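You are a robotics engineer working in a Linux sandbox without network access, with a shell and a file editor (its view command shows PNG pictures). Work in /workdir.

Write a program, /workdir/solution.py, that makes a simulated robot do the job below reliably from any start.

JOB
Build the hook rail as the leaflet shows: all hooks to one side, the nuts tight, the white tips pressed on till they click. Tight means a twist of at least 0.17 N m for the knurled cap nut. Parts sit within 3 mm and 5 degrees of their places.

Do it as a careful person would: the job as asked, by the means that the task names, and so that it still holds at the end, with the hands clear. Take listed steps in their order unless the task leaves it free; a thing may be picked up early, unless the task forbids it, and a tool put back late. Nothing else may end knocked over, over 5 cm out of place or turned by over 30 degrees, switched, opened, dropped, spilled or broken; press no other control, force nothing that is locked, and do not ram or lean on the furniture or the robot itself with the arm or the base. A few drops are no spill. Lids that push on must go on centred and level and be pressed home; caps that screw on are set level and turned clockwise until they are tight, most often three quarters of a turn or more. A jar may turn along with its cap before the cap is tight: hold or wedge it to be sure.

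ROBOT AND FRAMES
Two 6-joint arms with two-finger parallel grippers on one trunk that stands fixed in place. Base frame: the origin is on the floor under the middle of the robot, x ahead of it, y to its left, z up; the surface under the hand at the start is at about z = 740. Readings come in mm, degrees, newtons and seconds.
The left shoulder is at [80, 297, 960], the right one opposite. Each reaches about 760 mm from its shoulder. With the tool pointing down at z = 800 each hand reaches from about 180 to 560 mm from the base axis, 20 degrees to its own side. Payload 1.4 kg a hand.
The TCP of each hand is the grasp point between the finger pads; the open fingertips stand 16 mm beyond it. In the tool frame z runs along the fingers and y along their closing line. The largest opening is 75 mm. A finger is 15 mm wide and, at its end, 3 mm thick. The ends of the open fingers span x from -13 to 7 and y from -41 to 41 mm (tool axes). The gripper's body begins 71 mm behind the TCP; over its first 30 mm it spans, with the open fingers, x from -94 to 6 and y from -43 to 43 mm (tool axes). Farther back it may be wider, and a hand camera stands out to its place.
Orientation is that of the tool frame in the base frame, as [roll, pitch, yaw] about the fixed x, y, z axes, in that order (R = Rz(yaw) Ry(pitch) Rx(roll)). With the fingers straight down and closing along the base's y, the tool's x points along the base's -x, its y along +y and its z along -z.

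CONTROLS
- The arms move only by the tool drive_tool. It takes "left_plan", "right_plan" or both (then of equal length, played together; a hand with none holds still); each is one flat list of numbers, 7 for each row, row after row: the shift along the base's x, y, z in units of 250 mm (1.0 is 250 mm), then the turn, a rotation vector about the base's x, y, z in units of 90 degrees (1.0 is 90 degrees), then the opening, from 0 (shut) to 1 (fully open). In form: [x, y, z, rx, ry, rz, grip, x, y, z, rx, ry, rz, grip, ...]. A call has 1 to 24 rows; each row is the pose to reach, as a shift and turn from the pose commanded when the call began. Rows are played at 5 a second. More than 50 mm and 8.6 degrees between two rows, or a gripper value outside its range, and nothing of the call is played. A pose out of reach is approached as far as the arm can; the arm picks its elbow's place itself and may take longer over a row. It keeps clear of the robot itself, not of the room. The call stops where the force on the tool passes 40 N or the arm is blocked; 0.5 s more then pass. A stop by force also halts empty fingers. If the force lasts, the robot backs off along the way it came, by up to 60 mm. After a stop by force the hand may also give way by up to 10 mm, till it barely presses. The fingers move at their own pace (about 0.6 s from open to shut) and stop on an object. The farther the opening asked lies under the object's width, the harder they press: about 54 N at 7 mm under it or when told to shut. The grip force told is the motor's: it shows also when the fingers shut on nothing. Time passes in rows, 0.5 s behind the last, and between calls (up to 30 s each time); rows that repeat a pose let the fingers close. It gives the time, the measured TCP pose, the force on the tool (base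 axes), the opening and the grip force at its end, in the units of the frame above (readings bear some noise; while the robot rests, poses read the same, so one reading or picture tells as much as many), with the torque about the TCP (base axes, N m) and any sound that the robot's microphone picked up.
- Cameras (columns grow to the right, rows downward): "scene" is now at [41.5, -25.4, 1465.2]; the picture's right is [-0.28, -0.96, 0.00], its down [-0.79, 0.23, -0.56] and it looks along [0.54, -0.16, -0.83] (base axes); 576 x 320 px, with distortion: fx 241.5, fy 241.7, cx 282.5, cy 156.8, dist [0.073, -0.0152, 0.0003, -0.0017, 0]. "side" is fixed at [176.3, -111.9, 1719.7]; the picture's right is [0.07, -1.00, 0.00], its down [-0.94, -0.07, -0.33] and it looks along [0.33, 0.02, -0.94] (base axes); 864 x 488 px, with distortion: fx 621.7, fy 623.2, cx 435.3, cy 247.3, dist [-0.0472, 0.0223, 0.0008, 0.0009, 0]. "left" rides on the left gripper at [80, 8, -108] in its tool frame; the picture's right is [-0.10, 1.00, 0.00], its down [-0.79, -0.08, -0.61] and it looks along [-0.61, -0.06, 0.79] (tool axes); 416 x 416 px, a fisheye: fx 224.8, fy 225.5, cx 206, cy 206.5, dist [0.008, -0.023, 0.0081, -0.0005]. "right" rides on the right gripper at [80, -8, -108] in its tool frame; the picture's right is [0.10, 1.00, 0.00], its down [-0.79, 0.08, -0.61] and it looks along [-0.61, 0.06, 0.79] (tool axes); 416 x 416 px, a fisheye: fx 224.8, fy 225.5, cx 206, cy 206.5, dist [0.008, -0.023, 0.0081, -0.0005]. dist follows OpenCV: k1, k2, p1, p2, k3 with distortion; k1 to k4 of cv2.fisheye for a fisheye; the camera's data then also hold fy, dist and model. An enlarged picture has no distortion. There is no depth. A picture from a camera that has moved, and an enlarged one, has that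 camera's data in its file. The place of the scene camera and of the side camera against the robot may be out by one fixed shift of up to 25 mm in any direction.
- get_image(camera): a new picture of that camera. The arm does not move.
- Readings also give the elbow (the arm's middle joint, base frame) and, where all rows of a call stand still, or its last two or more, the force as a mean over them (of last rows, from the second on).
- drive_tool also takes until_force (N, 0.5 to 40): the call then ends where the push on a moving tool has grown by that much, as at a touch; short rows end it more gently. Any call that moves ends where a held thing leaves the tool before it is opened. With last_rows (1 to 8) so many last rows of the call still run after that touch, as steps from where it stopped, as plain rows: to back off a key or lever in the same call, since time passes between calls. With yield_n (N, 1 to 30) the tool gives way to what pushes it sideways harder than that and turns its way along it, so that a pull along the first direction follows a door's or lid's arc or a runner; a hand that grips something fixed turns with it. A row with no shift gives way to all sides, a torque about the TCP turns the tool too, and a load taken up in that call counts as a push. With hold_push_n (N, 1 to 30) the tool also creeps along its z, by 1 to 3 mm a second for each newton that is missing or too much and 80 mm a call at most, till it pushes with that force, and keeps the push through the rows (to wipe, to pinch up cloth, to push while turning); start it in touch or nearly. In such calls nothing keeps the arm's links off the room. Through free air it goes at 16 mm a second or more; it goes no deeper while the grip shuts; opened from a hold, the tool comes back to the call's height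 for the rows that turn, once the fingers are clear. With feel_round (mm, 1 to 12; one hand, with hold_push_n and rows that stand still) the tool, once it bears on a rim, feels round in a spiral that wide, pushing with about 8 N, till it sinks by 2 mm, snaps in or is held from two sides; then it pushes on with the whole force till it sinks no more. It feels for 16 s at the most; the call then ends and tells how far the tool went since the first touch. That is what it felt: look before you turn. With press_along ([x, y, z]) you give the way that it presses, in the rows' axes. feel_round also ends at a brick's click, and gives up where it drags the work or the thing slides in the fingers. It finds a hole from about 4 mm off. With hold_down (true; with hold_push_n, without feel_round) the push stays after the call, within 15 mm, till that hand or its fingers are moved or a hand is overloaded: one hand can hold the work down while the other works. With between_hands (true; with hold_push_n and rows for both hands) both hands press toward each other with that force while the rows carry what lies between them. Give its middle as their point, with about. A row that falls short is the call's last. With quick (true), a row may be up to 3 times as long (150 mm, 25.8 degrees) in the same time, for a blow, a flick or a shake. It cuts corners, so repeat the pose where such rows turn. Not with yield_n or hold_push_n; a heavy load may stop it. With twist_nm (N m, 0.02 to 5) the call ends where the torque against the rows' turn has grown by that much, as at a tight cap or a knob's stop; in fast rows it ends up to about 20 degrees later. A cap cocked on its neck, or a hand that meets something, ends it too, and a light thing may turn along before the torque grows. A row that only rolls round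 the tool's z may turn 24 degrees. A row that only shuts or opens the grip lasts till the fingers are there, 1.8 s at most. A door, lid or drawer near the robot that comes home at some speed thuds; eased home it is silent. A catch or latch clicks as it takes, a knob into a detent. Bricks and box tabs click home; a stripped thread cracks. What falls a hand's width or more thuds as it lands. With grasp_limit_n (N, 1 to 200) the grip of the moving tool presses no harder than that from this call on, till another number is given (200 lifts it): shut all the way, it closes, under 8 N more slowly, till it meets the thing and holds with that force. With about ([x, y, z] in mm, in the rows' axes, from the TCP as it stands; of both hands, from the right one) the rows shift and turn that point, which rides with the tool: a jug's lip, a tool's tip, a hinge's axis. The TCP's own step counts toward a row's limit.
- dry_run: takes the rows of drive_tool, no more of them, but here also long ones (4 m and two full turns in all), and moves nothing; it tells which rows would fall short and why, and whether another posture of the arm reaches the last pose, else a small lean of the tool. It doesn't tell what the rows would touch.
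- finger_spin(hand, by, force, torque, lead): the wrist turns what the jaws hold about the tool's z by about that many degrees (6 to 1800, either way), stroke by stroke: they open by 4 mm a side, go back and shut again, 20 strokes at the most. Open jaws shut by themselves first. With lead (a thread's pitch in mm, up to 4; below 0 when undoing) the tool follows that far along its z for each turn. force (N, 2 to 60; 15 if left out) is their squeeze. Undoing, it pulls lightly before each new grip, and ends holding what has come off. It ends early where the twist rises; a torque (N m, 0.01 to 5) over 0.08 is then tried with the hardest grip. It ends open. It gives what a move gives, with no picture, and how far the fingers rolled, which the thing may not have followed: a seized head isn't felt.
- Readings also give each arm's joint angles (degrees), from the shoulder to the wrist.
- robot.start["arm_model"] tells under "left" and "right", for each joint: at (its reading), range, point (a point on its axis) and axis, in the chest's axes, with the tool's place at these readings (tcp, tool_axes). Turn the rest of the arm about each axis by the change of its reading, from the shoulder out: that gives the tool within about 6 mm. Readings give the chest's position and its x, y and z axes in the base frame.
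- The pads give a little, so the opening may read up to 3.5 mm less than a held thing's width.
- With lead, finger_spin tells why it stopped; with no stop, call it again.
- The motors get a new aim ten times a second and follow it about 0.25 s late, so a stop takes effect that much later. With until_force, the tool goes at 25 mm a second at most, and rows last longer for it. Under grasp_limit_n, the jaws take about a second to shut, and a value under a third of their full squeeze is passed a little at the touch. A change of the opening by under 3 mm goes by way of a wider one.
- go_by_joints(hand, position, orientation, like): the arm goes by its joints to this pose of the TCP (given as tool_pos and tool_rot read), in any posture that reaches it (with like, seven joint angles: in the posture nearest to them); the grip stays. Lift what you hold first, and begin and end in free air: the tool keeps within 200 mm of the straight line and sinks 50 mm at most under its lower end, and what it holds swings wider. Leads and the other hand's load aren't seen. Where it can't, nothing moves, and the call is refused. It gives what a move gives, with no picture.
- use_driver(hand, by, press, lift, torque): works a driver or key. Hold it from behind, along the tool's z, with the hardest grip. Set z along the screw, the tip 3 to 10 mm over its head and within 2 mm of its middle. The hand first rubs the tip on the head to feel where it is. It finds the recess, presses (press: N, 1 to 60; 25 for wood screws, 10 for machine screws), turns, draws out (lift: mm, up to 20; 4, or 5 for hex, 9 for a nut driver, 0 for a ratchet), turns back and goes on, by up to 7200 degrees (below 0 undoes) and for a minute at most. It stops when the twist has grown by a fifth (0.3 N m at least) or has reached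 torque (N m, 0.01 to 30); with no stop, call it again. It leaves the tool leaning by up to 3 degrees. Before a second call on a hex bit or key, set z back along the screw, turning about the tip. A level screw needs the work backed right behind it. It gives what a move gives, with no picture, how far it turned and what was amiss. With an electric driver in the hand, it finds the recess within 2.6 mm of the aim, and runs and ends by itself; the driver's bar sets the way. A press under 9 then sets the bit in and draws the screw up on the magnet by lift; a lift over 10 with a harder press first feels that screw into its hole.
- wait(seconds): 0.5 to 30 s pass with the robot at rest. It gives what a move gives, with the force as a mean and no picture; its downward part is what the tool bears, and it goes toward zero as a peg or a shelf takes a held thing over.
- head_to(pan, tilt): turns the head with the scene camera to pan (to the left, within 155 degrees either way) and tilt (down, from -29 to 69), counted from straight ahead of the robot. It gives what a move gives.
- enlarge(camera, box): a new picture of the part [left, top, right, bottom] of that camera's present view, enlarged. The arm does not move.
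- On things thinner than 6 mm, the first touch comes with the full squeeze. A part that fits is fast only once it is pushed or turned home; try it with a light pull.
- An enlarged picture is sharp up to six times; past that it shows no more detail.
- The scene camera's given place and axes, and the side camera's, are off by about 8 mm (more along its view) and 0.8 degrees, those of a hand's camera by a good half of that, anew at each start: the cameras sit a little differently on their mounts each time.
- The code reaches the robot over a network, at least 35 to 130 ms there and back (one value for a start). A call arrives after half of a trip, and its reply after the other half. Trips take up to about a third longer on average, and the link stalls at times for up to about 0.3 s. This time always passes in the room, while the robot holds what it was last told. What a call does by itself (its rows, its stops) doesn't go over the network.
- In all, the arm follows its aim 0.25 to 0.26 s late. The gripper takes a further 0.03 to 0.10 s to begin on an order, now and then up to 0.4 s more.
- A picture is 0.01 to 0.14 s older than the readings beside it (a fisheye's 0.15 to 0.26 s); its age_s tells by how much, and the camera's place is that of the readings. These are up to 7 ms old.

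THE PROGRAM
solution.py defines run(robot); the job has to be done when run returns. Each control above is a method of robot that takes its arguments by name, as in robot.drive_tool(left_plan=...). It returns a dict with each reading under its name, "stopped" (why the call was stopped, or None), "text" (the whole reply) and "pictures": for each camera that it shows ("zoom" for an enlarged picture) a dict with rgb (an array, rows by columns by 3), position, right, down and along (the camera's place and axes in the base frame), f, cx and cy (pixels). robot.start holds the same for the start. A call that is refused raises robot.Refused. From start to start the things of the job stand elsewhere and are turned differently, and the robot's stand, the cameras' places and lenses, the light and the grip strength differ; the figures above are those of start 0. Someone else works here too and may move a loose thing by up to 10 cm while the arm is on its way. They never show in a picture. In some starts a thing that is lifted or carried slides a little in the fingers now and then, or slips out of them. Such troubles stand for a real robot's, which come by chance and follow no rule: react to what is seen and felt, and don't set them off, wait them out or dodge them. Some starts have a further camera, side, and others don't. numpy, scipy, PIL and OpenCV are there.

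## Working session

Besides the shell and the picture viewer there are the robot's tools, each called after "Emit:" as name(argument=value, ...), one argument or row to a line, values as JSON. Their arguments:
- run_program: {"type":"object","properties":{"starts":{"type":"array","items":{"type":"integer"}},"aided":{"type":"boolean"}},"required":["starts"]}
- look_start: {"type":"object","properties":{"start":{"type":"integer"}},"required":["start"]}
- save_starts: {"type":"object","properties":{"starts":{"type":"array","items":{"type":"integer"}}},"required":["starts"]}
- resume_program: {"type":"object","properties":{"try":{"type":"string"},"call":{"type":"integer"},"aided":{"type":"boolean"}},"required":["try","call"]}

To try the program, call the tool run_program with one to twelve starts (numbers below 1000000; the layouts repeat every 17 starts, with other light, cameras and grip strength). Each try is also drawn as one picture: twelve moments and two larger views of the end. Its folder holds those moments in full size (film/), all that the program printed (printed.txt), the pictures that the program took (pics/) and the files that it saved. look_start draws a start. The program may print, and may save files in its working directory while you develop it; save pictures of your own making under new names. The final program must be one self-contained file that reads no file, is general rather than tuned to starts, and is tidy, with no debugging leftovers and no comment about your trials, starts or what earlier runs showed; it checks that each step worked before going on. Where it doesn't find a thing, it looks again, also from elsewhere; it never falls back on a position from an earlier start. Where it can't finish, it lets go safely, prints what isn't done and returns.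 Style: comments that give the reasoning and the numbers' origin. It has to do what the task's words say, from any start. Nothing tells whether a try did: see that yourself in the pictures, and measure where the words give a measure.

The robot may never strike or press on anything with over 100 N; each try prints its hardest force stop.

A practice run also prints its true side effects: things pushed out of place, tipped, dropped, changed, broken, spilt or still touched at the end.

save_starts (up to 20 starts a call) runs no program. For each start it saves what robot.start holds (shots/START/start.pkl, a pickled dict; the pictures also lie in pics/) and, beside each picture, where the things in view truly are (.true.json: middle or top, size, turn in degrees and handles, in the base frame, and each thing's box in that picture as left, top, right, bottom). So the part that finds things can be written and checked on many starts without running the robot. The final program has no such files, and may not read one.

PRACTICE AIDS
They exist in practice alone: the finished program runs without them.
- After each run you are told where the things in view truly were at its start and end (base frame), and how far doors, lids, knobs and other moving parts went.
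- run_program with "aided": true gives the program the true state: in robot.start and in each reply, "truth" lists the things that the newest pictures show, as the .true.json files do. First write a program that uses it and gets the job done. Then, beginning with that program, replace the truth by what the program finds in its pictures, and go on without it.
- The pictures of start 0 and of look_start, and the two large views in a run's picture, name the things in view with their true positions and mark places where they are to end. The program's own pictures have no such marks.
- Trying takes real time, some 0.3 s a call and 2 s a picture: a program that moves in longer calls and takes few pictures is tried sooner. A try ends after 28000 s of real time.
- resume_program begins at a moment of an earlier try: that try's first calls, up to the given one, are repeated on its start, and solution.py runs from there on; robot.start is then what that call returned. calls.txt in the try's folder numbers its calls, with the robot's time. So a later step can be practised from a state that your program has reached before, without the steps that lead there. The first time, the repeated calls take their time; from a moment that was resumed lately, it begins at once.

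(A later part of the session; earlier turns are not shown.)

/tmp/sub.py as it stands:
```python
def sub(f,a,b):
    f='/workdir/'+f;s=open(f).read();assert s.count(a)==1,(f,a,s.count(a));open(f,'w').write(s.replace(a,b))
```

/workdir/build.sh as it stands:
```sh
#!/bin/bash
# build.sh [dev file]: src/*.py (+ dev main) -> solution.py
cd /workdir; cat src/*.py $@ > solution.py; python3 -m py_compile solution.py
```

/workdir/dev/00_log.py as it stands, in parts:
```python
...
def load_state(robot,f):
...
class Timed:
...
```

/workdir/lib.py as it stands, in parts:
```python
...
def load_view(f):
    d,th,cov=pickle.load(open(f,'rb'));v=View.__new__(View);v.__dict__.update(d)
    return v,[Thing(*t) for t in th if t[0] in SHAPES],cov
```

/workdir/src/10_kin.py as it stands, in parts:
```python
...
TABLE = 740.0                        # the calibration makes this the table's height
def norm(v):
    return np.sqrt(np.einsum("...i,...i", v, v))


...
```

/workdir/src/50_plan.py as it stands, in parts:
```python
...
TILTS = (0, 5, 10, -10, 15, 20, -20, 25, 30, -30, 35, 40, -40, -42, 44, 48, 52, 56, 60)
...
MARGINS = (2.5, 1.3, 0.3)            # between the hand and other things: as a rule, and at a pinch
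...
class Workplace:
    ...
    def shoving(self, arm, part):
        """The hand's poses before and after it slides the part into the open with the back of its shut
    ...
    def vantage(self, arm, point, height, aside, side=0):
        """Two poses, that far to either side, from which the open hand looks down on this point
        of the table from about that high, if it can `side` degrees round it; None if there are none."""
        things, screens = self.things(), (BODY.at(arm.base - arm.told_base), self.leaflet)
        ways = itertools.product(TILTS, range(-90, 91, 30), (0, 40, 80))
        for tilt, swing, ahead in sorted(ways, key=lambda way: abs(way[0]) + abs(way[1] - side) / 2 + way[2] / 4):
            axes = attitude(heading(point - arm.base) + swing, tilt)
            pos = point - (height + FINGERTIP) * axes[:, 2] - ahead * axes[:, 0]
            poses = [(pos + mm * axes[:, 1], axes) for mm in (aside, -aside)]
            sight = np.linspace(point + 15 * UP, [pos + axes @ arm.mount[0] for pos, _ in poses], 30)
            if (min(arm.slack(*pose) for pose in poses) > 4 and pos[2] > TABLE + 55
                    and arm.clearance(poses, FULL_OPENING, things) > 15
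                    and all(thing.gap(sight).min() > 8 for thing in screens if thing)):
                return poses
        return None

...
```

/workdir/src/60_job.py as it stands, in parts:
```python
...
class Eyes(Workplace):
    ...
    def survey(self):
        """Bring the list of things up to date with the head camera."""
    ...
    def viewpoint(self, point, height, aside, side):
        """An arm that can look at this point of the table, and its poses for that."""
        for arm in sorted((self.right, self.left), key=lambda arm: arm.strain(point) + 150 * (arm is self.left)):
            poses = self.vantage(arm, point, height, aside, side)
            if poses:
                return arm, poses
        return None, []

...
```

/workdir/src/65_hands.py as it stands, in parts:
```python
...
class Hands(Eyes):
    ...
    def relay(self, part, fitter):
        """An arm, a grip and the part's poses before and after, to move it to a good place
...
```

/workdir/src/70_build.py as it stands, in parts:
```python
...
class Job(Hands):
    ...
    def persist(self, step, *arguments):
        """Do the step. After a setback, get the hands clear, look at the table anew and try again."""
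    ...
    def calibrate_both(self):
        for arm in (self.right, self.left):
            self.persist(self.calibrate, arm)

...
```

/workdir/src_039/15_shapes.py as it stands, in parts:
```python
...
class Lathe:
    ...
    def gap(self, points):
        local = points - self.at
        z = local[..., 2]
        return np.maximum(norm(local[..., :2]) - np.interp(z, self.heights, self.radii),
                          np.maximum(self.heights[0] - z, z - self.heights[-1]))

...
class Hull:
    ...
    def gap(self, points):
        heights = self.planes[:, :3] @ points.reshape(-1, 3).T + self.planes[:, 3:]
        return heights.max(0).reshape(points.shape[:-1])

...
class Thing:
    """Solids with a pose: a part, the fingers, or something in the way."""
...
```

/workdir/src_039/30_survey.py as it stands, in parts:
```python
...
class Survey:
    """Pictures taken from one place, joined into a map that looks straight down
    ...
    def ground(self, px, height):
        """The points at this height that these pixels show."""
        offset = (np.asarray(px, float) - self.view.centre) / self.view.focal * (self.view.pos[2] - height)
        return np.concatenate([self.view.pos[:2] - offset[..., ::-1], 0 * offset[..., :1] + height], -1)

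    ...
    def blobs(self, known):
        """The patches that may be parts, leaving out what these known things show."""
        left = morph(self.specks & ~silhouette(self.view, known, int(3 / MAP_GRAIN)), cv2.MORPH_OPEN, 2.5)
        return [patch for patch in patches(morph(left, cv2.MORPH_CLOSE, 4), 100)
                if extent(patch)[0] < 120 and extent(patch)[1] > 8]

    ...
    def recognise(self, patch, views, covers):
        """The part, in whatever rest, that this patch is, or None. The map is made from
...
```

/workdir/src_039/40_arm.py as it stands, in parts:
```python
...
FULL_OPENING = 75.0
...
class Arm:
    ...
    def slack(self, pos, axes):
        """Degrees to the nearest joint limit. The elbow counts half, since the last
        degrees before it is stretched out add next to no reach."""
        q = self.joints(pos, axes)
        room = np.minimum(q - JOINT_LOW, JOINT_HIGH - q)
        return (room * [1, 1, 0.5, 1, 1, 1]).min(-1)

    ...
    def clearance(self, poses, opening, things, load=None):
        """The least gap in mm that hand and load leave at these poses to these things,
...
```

View /workdir/pics/m.png

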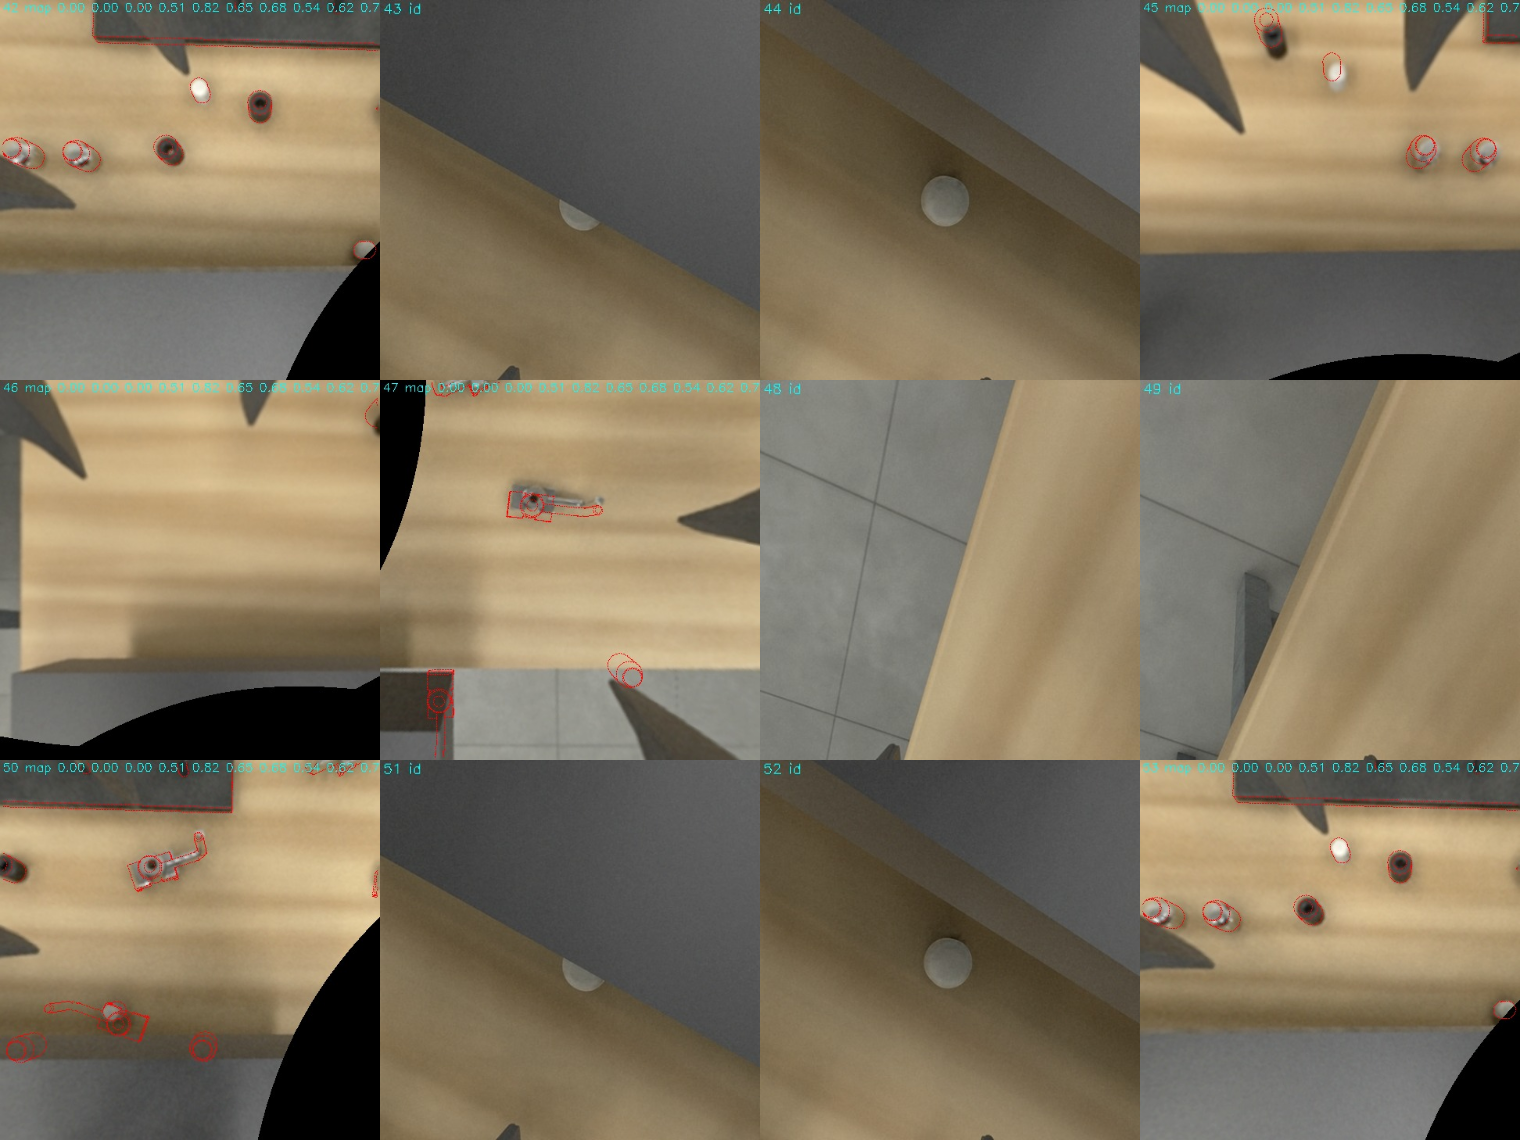

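```bash
cd /workdir && grep -n "BODY" src/*.py | cut -c1-220; grep -n -B3 -A3 "^BODY" src/*.py; python3 - <<'E'
from lib import *
d='runs/040_start146/'
S=pickle.load(open(d+'cal.pkl','rb'))
print(S['arms']['right']['errors'].round(1), S['arms']['left']['errors'].round(1),S['head_error'])
for n in (43,44):
    v,_,_=load_view(d+'v0%d_id.pkl'%n)
    print(v.pos, v.size, v.focal)
v,_,_=load_view(d+'v043_id.pkl')
v2,_,_=load_view(d+'v044_id.pkl')
def ray(v,px):
    px=np.array(px)*v.size/380.
    return v.ray(px) if hasattr(v,'ray') else None
print([m for m in dir(v) if not m.startswith('_')])
E
cat src/20_view.py
```

```text
src/15_shapes.py:150:HOOK_BODY = [Lathe([(10, 4.3), (10, 15), (9, HUB_TOP)], bores=(4.6, 4.6))] + [           # hub, saddle and lips
src/15_shapes.py:160:    "hook": HOOK_ARM + HOOK_BODY,
src/40_arm.py:27:BODY = Thing("body", (0, 0, 0), solids=[block((-150, 152), (-470, 470), (802, 885))] + [
src/40_arm.py:29:BODY_ROOM = 13.0
src/40_arm.py:324:        return min([gap(BODY, *self.to_reading(pos, axes)) - BODY_ROOM] + [gap(thing, pos, axes) for thing in things])
src/50_plan.py:125:            rest = HOOK_BODY if grip.hold == "prong" else HOOK_ARM if grip.hold == "hook" else place.solids[:2]
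src/50_plan.py:252:        things, screens = self.things(), (BODY.at(arm.base - arm.told_base), self.leaflet)
src/65_hands.py:196:        board, self.margin = BODY.at(self.right.base - self.right.told_base), MARGINS[0]
src/40_arm.py-24-ROWS, ROW_SHIFT, ROW_TURN = 24, 49.0, 8.55      # what drive_tool takes, with a little to spare
src/40_arm.py-25-# The robot's own board, which hangs over the table's near edge, and the posts of arms and head
src/40_arm.py-26-# on it. As dry_run tells, the robot lets no hand nearer to them than 13 mm, going by its readings.
src/40_arm.py:27:BODY = Thing("body", (0, 0, 0), solids=[block((-150, 152), (-470, 470), (802, 885))] + [
src/40_arm.py-28-    Lathe([(55, 880), (55, 1100)], (x, y, 0)) for x, y in ((60, 300), (60, -300), (-30, 0))])
src/40_arm.py:29:BODY_ROOM = 13.0
src/40_arm.py-30-
src/40_arm.py-31-
src/40_arm.py-32-def joint_errors(q, errors):
[ -0.1  -0.1   0.5  -3.2   1.    0.6 -25.7  11.6   3.4   0.2   0.3   0.6  -0.    0.6   0.3  -0.1   0.1  -0.2] [ -0.3   0.2  -0.1   2.3   1.6  -1.1 -10.7   9.3  -1.    0.7   0.3  -0.   -0.3   0.1  -0.2   0.5   0.    0.8] -2.449292875893093
[ 134.36169748 -217.07060051  938.22361477] [416 416] [544.1 544.1]
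[ 155.93875353 -261.63884945  937.78209037] [416 416] [556.4 556.4]
['axes', 'box', 'centre', 'crop', 'dist', 'fisheye', 'focal', 'joints', 'pixels', 'pos', 'rgb', 'shows', 'size', 'tool']

# ---------------------------------------------------------------- pictures

class View:
    """A picture, its lens, and where its camera stood (axes: right, down, along)."""

    def __init__(self, picture):
        self.rgb = np.asarray(picture["rgb"])
        self.size = np.array(self.rgb.shape[1::-1])
        u, _, vt = np.linalg.svd(np.array([picture["right"], picture["down"], picture["along"]]).T)
        self.axes, self.pos = u @ vt, np.array(picture["position"], float)
        self.focal = np.array([picture["f"], picture.get("fy", picture["f"])], float)
        self.centre = np.array([picture["cx"], picture["cy"]], float)
        self.dist = picture.get("dist")
        self.fisheye = picture.get("model") == "fisheye"
        self.joints = self.tool = None            # a hand's picture: see Arm.place

    def pixels(self, points):
        seen = (points - self.pos) @ self.axes
        if self.fisheye:
            side = np.maximum(norm(seen[..., :2]), 1e-9)
            a = np.arctan2(side, seen[..., 2])
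            bent = a * (1 + sum(k * a ** (2 * i + 2) for i, k in enumerate(self.dist)))
            xy = seen[..., :2] * (bent / side)[..., None]
        else:
            xy = seen[..., :2] / np.maximum(seen[..., 2:], 1e-3)
            if self.dist is not None:
                r2 = np.minimum((xy ** 2).sum(-1, keepdims=True), 3.0)
                xy = xy * (1 + self.dist[0] * r2 + self.dist[1] * r2 ** 2)
        return xy * self.focal + self.centre

    def shows(self, pixels, border=2):
        inside = ((pixels >= border) & (pixels <= self.size - 1 - border)).all(-1)
        if self.fisheye:                          # the corners lie outside the lens's circle
            inside &= norm(pixels - self.centre) < 0.56 * self.size[0]
        return inside

    def box(self, points, least):
        """The box for enlarge that holds these points, at least that wide."""
        px = self.pixels(points)
        shape = self.size / self.size[0]
        width = min(max(least, *((px.max(0) - px.min(0)) / shape)), self.size[0])
        half = width * shape / 2
        middle = np.clip((px.max(0) + px.min(0)) / 2, half, self.size - half)
        return [int(round(v)) for v in (*(middle - half), *(middle + half))]

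    def crop(self, points, margin):
        """The part that shows these points and that many pixels around them."""
        px = self.pixels(np.atleast_2d(points))
        low = np.clip(px.min(0) - margin, 0, self.size - 8).astype(int)
        high = np.clip(px.max(0) + margin, low + 8, self.size).astype(int)
        part = copy.copy(self)
        part.rgb, part.size, part.centre = self.rgb[low[1]:high[1], low[0]:high[0]], high - low, self.centre - low
        return part
```

```bash
cd /workdir && export OMP_NUM_THREADS=1 && cp -r src src_040 && python3 - <<'E'
from sub import sub
sub('src/50_plan.py','''        ways = itertools.product(TILTS, range(-90, 91, 30), (0, 40, 80))
        for tilt, swing, ahead in sorted(ways, key=lambda way: abs(way[0]) + abs(way[1] - side) / 2 + way[2] / 4):
''','''        ways = sorted(itertools.product(TILTS, range(-90, 91, 30), (0, 40, 80)),
                      key=lambda way: abs(way[0]) + abs(way[1] - side) / 2 + way[2] / 4)
        # The board's edge may stand 15 mm off its place, so the line of sight keeps well clear of it if it can.
        for room, (tilt, swing, ahead) in itertools.product((24, 8), ways):
''')
sub('src/50_plan.py','''            if (min(arm.slack(*pose) for pose in poses) > 4 and pos[2] > TABLE + 55
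                    and arm.clearance(poses, FULL_OPENING, things) > 15
                    and all(thing.gap(sight).min() > 8 for thing in screens if thing)):
''','''            if (pos[2] > TABLE + 55 and all(thing.gap(sight).min() > room for thing in screens if thing)
                    and min(arm.slack(*pose) for pose in poses) > 4
                    and arm.clearance(poses, FULL_OPENING, things) > 15):
''')
E
cat > v146b.py <<'E'
from lib import *
import time
exec(open('dev/00_log.py').read().split('def save_state')[1].join(['def save_state','']))
d='runs/040_start146/'
class R:
    Refused=Exception
    start=pickle.load(open(d+'cal.pkl','rb'))['start']
J=load_state(R(),d+'cal.pkl')
p=np.array([156.3,-235,740.])
for side in (0,60,-60):
    t=time.time()
    arm,poses=J.viewpoint(p,60,25,side)
    print(side,arm and arm.side,[(q+a@arm.mount[0]).round() for q,a in poses],time.time()-t)
t=time.time();print(J.viewpoint(np.array([126.,-327,740]),60,25,0),time.time()-t)
views=[load_view(d+'v0%d_id.pkl'%n)[0] for n in (44,43)]
scene=Survey(views[:1],p[:2]-130,p[:2]+130)
pt=scene.blobs([]);print([(scene.ground(q.mean(0),750).round(),len(q)) for q in pt])
near=[q for q in pt if norm((scene.ground(q,750)-p)[:,:2]).min()<25]
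log=print
part=scene.recognise(max(near,key=len),views,[[],[]]);print(part and (part.kind,part.pos))
log=lambda *a:None
tip=Thing('tip',p);J.loose.append(tip);J.margin=MARGINS[0]
t=time.time();m=J.relay(tip,J.right);print('relay',m and (m[0].side,m[1].tilt,m[3].pos),time.time()-t)
for arm in (J.right,J.left):
    t=time.time();m=J.shoving(arm,tip);print('shove',arm.side,m and (m[0][0].round(),m[0][1][:,2].round(2),m[2]),time.time()-t)
E
timeout 200 python3 v146b.py
```

```text
0 right [array([ 171., -203.,  931.]), array([ 191., -249.,  931.])] 0.02116250991821289
60 right [array([ 171., -203.,  931.]), array([ 191., -249.,  931.])] 0.045882463455200195
-60 right [array([ 185., -215.,  931.]), array([ 179., -264.,  931.])] 0.0401461124420166
(None, []) 0.22928953170776367
[(array([ 154., -233.,  750.]), 420)]
('tip', array([ 154.77440619, -233.88095958,  741.42501579]))
relay None 1.7863914966583252
shove right (array([ 142., -238.,  759.]), array([-0.61, -0.21, -0.77]), array([103.7,  35. ,  -0. ])) 0.08770561218261719
shove left None 0.7117831707000732
```

```bash
cd /workdir && cat > dev/e23.py <<'E'

def run(robot):
    import traceback
    global print
    print=log
    try:
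        J=Job(Timed(robot))
        J.persist(lambda: J.plate or J.survey())
        J.calibrate_both()
        J.persist(J.clear_board)
        log('cleared',len(J.loose),J.right.reply['time_s'],[(p.kind,p.pos.round()) for p in J.loose if p.kind=='tip'])
    except Exception:
        log(traceback.format_exc())
E
./build.sh dev/00_log.py dev/e23.py
```

```text
(no output)
```

Emit:
run_program(
  starts=[146,112],
)

```text
start 146: the program ran to its end; ended at 255 s after 138 calls; force stops 0; side effects: none; picture: runs/041_start146/film.png
truly, at the start (base frame, mm): wall plate middle [387.0, -180.0, 768.0], turned -92.0 degrees; face bar middle [475.0, -157.0, 757.0], turned -92.0 degrees; rail spacer middle [299.0, -156.0, 748.0], turned -25.0 degrees; rail hook middle [305.0, -296.0, 760.0], turned 18.0 degrees; rail spacer middle [451.0, 57.0, 748.0], turned 91.0 degrees; rail hook middle [400.0, -445.0, 760.0], turned -155.0 degrees; rail spacer middle [261.0, -77.0, 748.0], turned -14.0 degrees; rail hook middle [474.0, -405.0, 760.0], turned 30.0 degrees; rail spacer middle [361.0, 175.0, 748.0], turned -159.0 degrees; rail hook middle [289.0, -514.0, 760.0], turned -7.0 degrees; knurled cap nut middle [520.0, 220.0, 751.0], turned 173.0 degrees; hook tip middle [175.0, -245.0, 748.0], turned 93.0 degrees; knurled cap nut middle [258.0, 46.0, 751.0], turned 4.0 degrees; hook tip middle [314.0, -104.0, 748.0], turned 53.0 degrees; knurled cap nut middle [256.0, -3.0, 751.0], turned 135.0 degrees; hook tip middle [330.0, 121.0, 748.0], turned -171.0 degrees
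truly, at the end (base frame, mm): wall plate middle [387.0, -180.0, 768.0], turned -92.0 degrees; face bar middle [475.0, -157.0, 757.0], turned -92.0 degrees; rail spacer middle [299.0, -156.0, 748.0], turned -25.0 degrees; rail hook middle [305.0, -296.0, 760.0], turned 18.0 degrees; rail spacer middle [451.0, 57.0, 748.0], turned 91.0 degrees; rail hook middle [400.0, -445.0, 760.0], turned -155.0 degrees; rail spacer middle [261.0, -77.0, 748.0], turned -14.0 degrees; rail hook middle [474.0, -405.0, 760.0], turned 30.0 degrees; rail spacer middle [361.0, 175.0, 748.0], turned -159.0 degrees; rail hook middle [289.0, -514.0, 760.0], turned -7.0 degrees; knurled cap nut middle [520.0, 220.0, 751.0], turned 173.0 degrees; hook tip middle [238.0, -217.0, 748.0], turned 91.0 degrees; knurled cap nut middle [258.0, 46.0, 751.0], turned 4.0 degrees; hook tip middle [314.0, -104.0, 748.0], turned 53.0 degrees; knurled cap nut middle [256.0, -3.0, 751.0], turned 135.0 degrees; hook tip middle [330.0, 121.0, 748.0], turned -171.0 degrees

start 112: the program ran to its end; ended at 255 s after 149 calls; force stops 0; side effects: none; picture: runs/041_start112/film.png
truly, at the start (base frame, mm): wall plate middle [387.0, -180.0, 768.0], turned -92.0 degrees; face bar middle [475.0, -157.0, 757.0], turned -92.0 degrees; rail spacer middle [299.0, -155.0, 748.0], turned -25.0 degrees; rail hook middle [305.0, -296.0, 760.0], turned 18.0 degrees; rail spacer middle [451.0, 57.0, 748.0], turned 91.0 degrees; rail hook middle [401.0, -445.0, 760.0], turned -155.0 degrees; rail spacer middle [261.0, -77.0, 748.0], turned -14.0 degrees; rail hook middle [474.0, -405.0, 760.0], turned 30.0 degrees; rail spacer middle [361.0, 176.0, 748.0], turned -159.0 degrees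; rail hook middle [289.0, -514.0, 760.0], turned -7.0 degrees; knurled cap nut middle [520.0, 220.0, 751.0], turned 173.0 degrees; hook tip middle [175.0, -245.0, 748.0], turned 93.0 degrees; knurled cap nut middle [257.0, 46.0, 751.0], turned 4.0 degrees; hook tip middle [314.0, -104.0, 748.0], turned 53.0 degrees; knurled cap nut middle [256.0, -3.0, 751.0], turned 135.0 degrees; hook tip middle [330.0, 121.0, 748.0], turned -171.0 degrees
truly, at the end (base frame, mm): wall plate middle [387.0, -180.0, 768.0], turned -92.0 degrees; face bar middle [475.0, -157.0, 757.0], turned -92.0 degrees; rail spacer middle [299.0, -155.0, 748.0], turned -25.0 degrees; rail hook middle [305.0, -296.0, 760.0], turned 18.0 degrees; rail spacer middle [451.0, 57.0, 748.0], turned 91.0 degrees; rail hook middle [401.0, -445.0, 760.0], turned -155.0 degrees; rail spacer middle [261.0, -77.0, 748.0], turned -14.0 degrees; rail hook middle [474.0, -405.0, 760.0], turned 30.0 degrees; rail spacer middle [361.0, 176.0, 748.0], turned -159.0 degrees; rail hook middle [289.0, -514.0, 760.0], turned -7.0 degrees; knurled cap nut middle [520.0, 220.0, 751.0], turned 173.0 degrees; hook tip middle [239.0, -243.0, 748.0], turned 98.0 degrees; knurled cap nut middle [257.0, 46.0, 751.0], turned 4.0 degrees; hook tip middle [314.0, -104.0, 748.0], turned 53.0 degrees; knurled cap nut middle [256.0, -3.0, 751.0], turned 135.0 degrees; hook tip middle [330.0, 121.0, 748.0], turned -171.0 degrees
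```

```bash
cd /workdir && grep -h "==\|found\|cleared\|SETBACK\|Trace" runs/041_start146/log.txt runs/041_start112/log.txt | cut -c1-200; python3 strip.py solution.py; cp solution.py solution_042.py; rm -rf src_042; cp -r src src_042; wc -l solution.py; awk 'length>120' solution.py | wc -l; grep -n "log(\|show(\|save_state\|pickle\|open(" solution.py; grep -n -i "start [0-9]\|trial \|earlier run" solution.py | head; diff solution_039.py solution.py | head -120
```

```text
== examine hook [ 799.4 -496.8  740. ] None 119.70
== sweep [ 210. -300.  740.] right [('tip', array([ 156., -234.,  740.])), ('nut', array([ 125., -201.,  740.])), ('nut', array([ 126., -235.,  740.])), ('nut', array([ 127., -271.,  740.])), ('nut', 
== examine tip [ 156.2 -234.1  740. ] right 210.80
  found 1 tip [ 154.7 -234.3  740.6] 0.00
  found 0 [] [] []
== examine nut [ 125.8 -235.1  740. ] None 210.80
== examine nut [ 126.7 -270.6  740. ] None 210.80
== examine nut [ 126.4 -313.7  740. ] None 210.80
== examine nut [ 125.2 -165.1  740. ] None 210.80
== shove tip right [ 154.7 -234.3  740.6] [105.3  34.3  -0. ] [-0.7  0.2 -0.7] 210.80
== examine tip [ 259.8 -198.7  740. ] right 255.20
  found 0 [] [] []
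cleared 16 255.20 [('tip', array([516., 241., 740.])), ('tip', array([ 505., -370.,  740.])), ('tip', array([315., 138., 740.])), ('tip', array([296., -90., 740.]))]
== sweep [ 210. -300.  740.] right [('tip', array([ 177., -225.,  740.]))]
== examine tip [ 177.1 -225.3  740. ] right 194.80
  found 1 tip [ 176.1 -225.8  741.7] 0.00
  found 0 [] [] []
== shove tip right [ 176.1 -225.8  741.7] [83.9 25.8 -0. ] [-0.7  0.2 -0.7] 194.80
SETBACK a tip is not where it was 214.70
== examine tip [ 176.1 -225.8  740. ] right 244.20
  found 0 [] [] []
== examine tip [ 240.8 -221.5  740. ] right 255.20
  found 1 tip [ 241.6 -221.9  740.6] 0.00
  found 0 [] [] []
cleared 17 255.20 [('tip', array([ 533., -360.,  740.])), ('tip', array([330., 146., 740.])), ('tip', array([316., -81., 740.])), ('tip', array([ 242., -222.,  741.]))]
undefined set()
unused defs set() imports set() names {'attempts'}
unused attrs set()
unused in candidates {'total'}
unused in edges {'eye'}
2304 lines; over 125: [] over 120: 0
2304 solution.py
0
463:    small = cv2.warpAffine(np.log(image + DARK), np.diag([1 / shrink] * 3)[:2], tuple((view.size / shrink).astype(int)))
598:    return np.log((rgb[..., 0] + 8.0) / (rgb[..., 2] + 8.0))
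1385:        def in_the_open(pose, height, pull):
1402:            corners = [arm.goal, *in_the_open(arm.goal, height, pull), *in_the_open(target, height, pull)[::-1], target]
718:            trial = thing.at(thing.pos, turn(2, angle) @ thing.axes)
756:        # A lying part looks much alike from both ends, so each half of a turn gets a trial of its own.
1369,1370c1369,1372
<         ways = itertools.product(TILTS, range(-90, 91, 30), (0, 40, 80))
<         for tilt, swing, ahead in sorted(ways, key=lambda way: abs(way[0]) + abs(way[1] - side) / 2 + way[2] / 4):
---
>         ways = sorted(itertools.product(TILTS, range(-90, 91, 30), (0, 40, 80)),
>                       key=lambda way: abs(way[0]) + abs(way[1] - side) / 2 + way[2] / 4)
>         # The board's edge may stand 15 mm off its place, so the line of sight keeps well clear of it if it can.
>         for room, (tilt, swing, ahead) in itertools.product((24, 8), ways):
1374,1377c1376,1379
<             sight = np.linspace(point + 15 * UP, pos + axes @ arm.mount[0], 30)
<             if (min(arm.slack(*pose) for pose in poses) > 4 and pos[2] > TABLE + 55
<                     and arm.clearance(poses, FULL_OPENING, things) > 15
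<                     and all(thing.gap(sight).min() > 8 for thing in screens if thing)):
---
>             sight = np.linspace(point + 15 * UP, [pos + axes @ arm.mount[0] for pos, _ in poses], 30)
>             if (pos[2] > TABLE + 55 and all(thing.gap(sight).min() > room for thing in screens if thing)
>                     and min(arm.slack(*pose) for pose in poses) > 4
>                     and arm.clearance(poses, FULL_OPENING, things) > 15):
1927c1929
<         for point in BY_BOARD:
---
>         for point in BY_BOARD * 2:       # the second round looks from other sides
2054,2055c2056,2060
<             # Bar and hook hide the stud, so they look from beside it.
<             hover = pos + 18 * UP + across * (40 if kind == "bar" else 34), axes
---
>             # Bar and hook hide the stud, so they look from beside it, and past the prong of a hook that is held askew.
>             hovers = [(pos + 18 * UP + across * mm, axes) for mm in ((40,) if kind == "bar" else (34, 46, 58, -34))]
>             sight = lambda pose: np.linspace(top - 9 * UP, pose[0] + axes @ arm.mount[0], 80)
>             hover = next((pose for pose in hovers if arm.load.carried_by(*pose).gap(sight(pose)).min() > 5
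>                           and arm.slack(*pose) > 3), hovers[0])
2101c2106
<         for attempt in range(9):
---
>         for attempt in range(3 if kind == "spacer" else 9):
2109a2115,2116
>         if depth() < enough and kind == "spacer":
>             enough -= self.let_slide()
2111a2119,2129
> 
>     def let_slide(self):
>         """Lifting a wedged spacer would take the plate along. So it is let go, to right itself and slide home,
>         and the fingertips follow either side of the stud to feel its top. Gives how far over their grip that is."""
>         arm, top = self.hand, SEAT_HEIGHTS["bar"] - SEAT_HEIGHTS["spacer"] - HOLDS["spacer"][1]
>         arm.load = None
>         arm.grip(arm.hold.opening)
>         arm.move(arm.goal[0] + (top + 3) * UP, step=8.0)
>         arm.grip(13)                     # between the stud's 8 mm and the spacer's 20
>         arm.feel_toward(arm.goal[0] - (SLIDES["spacer"] + 3) * UP)
>         return top
```

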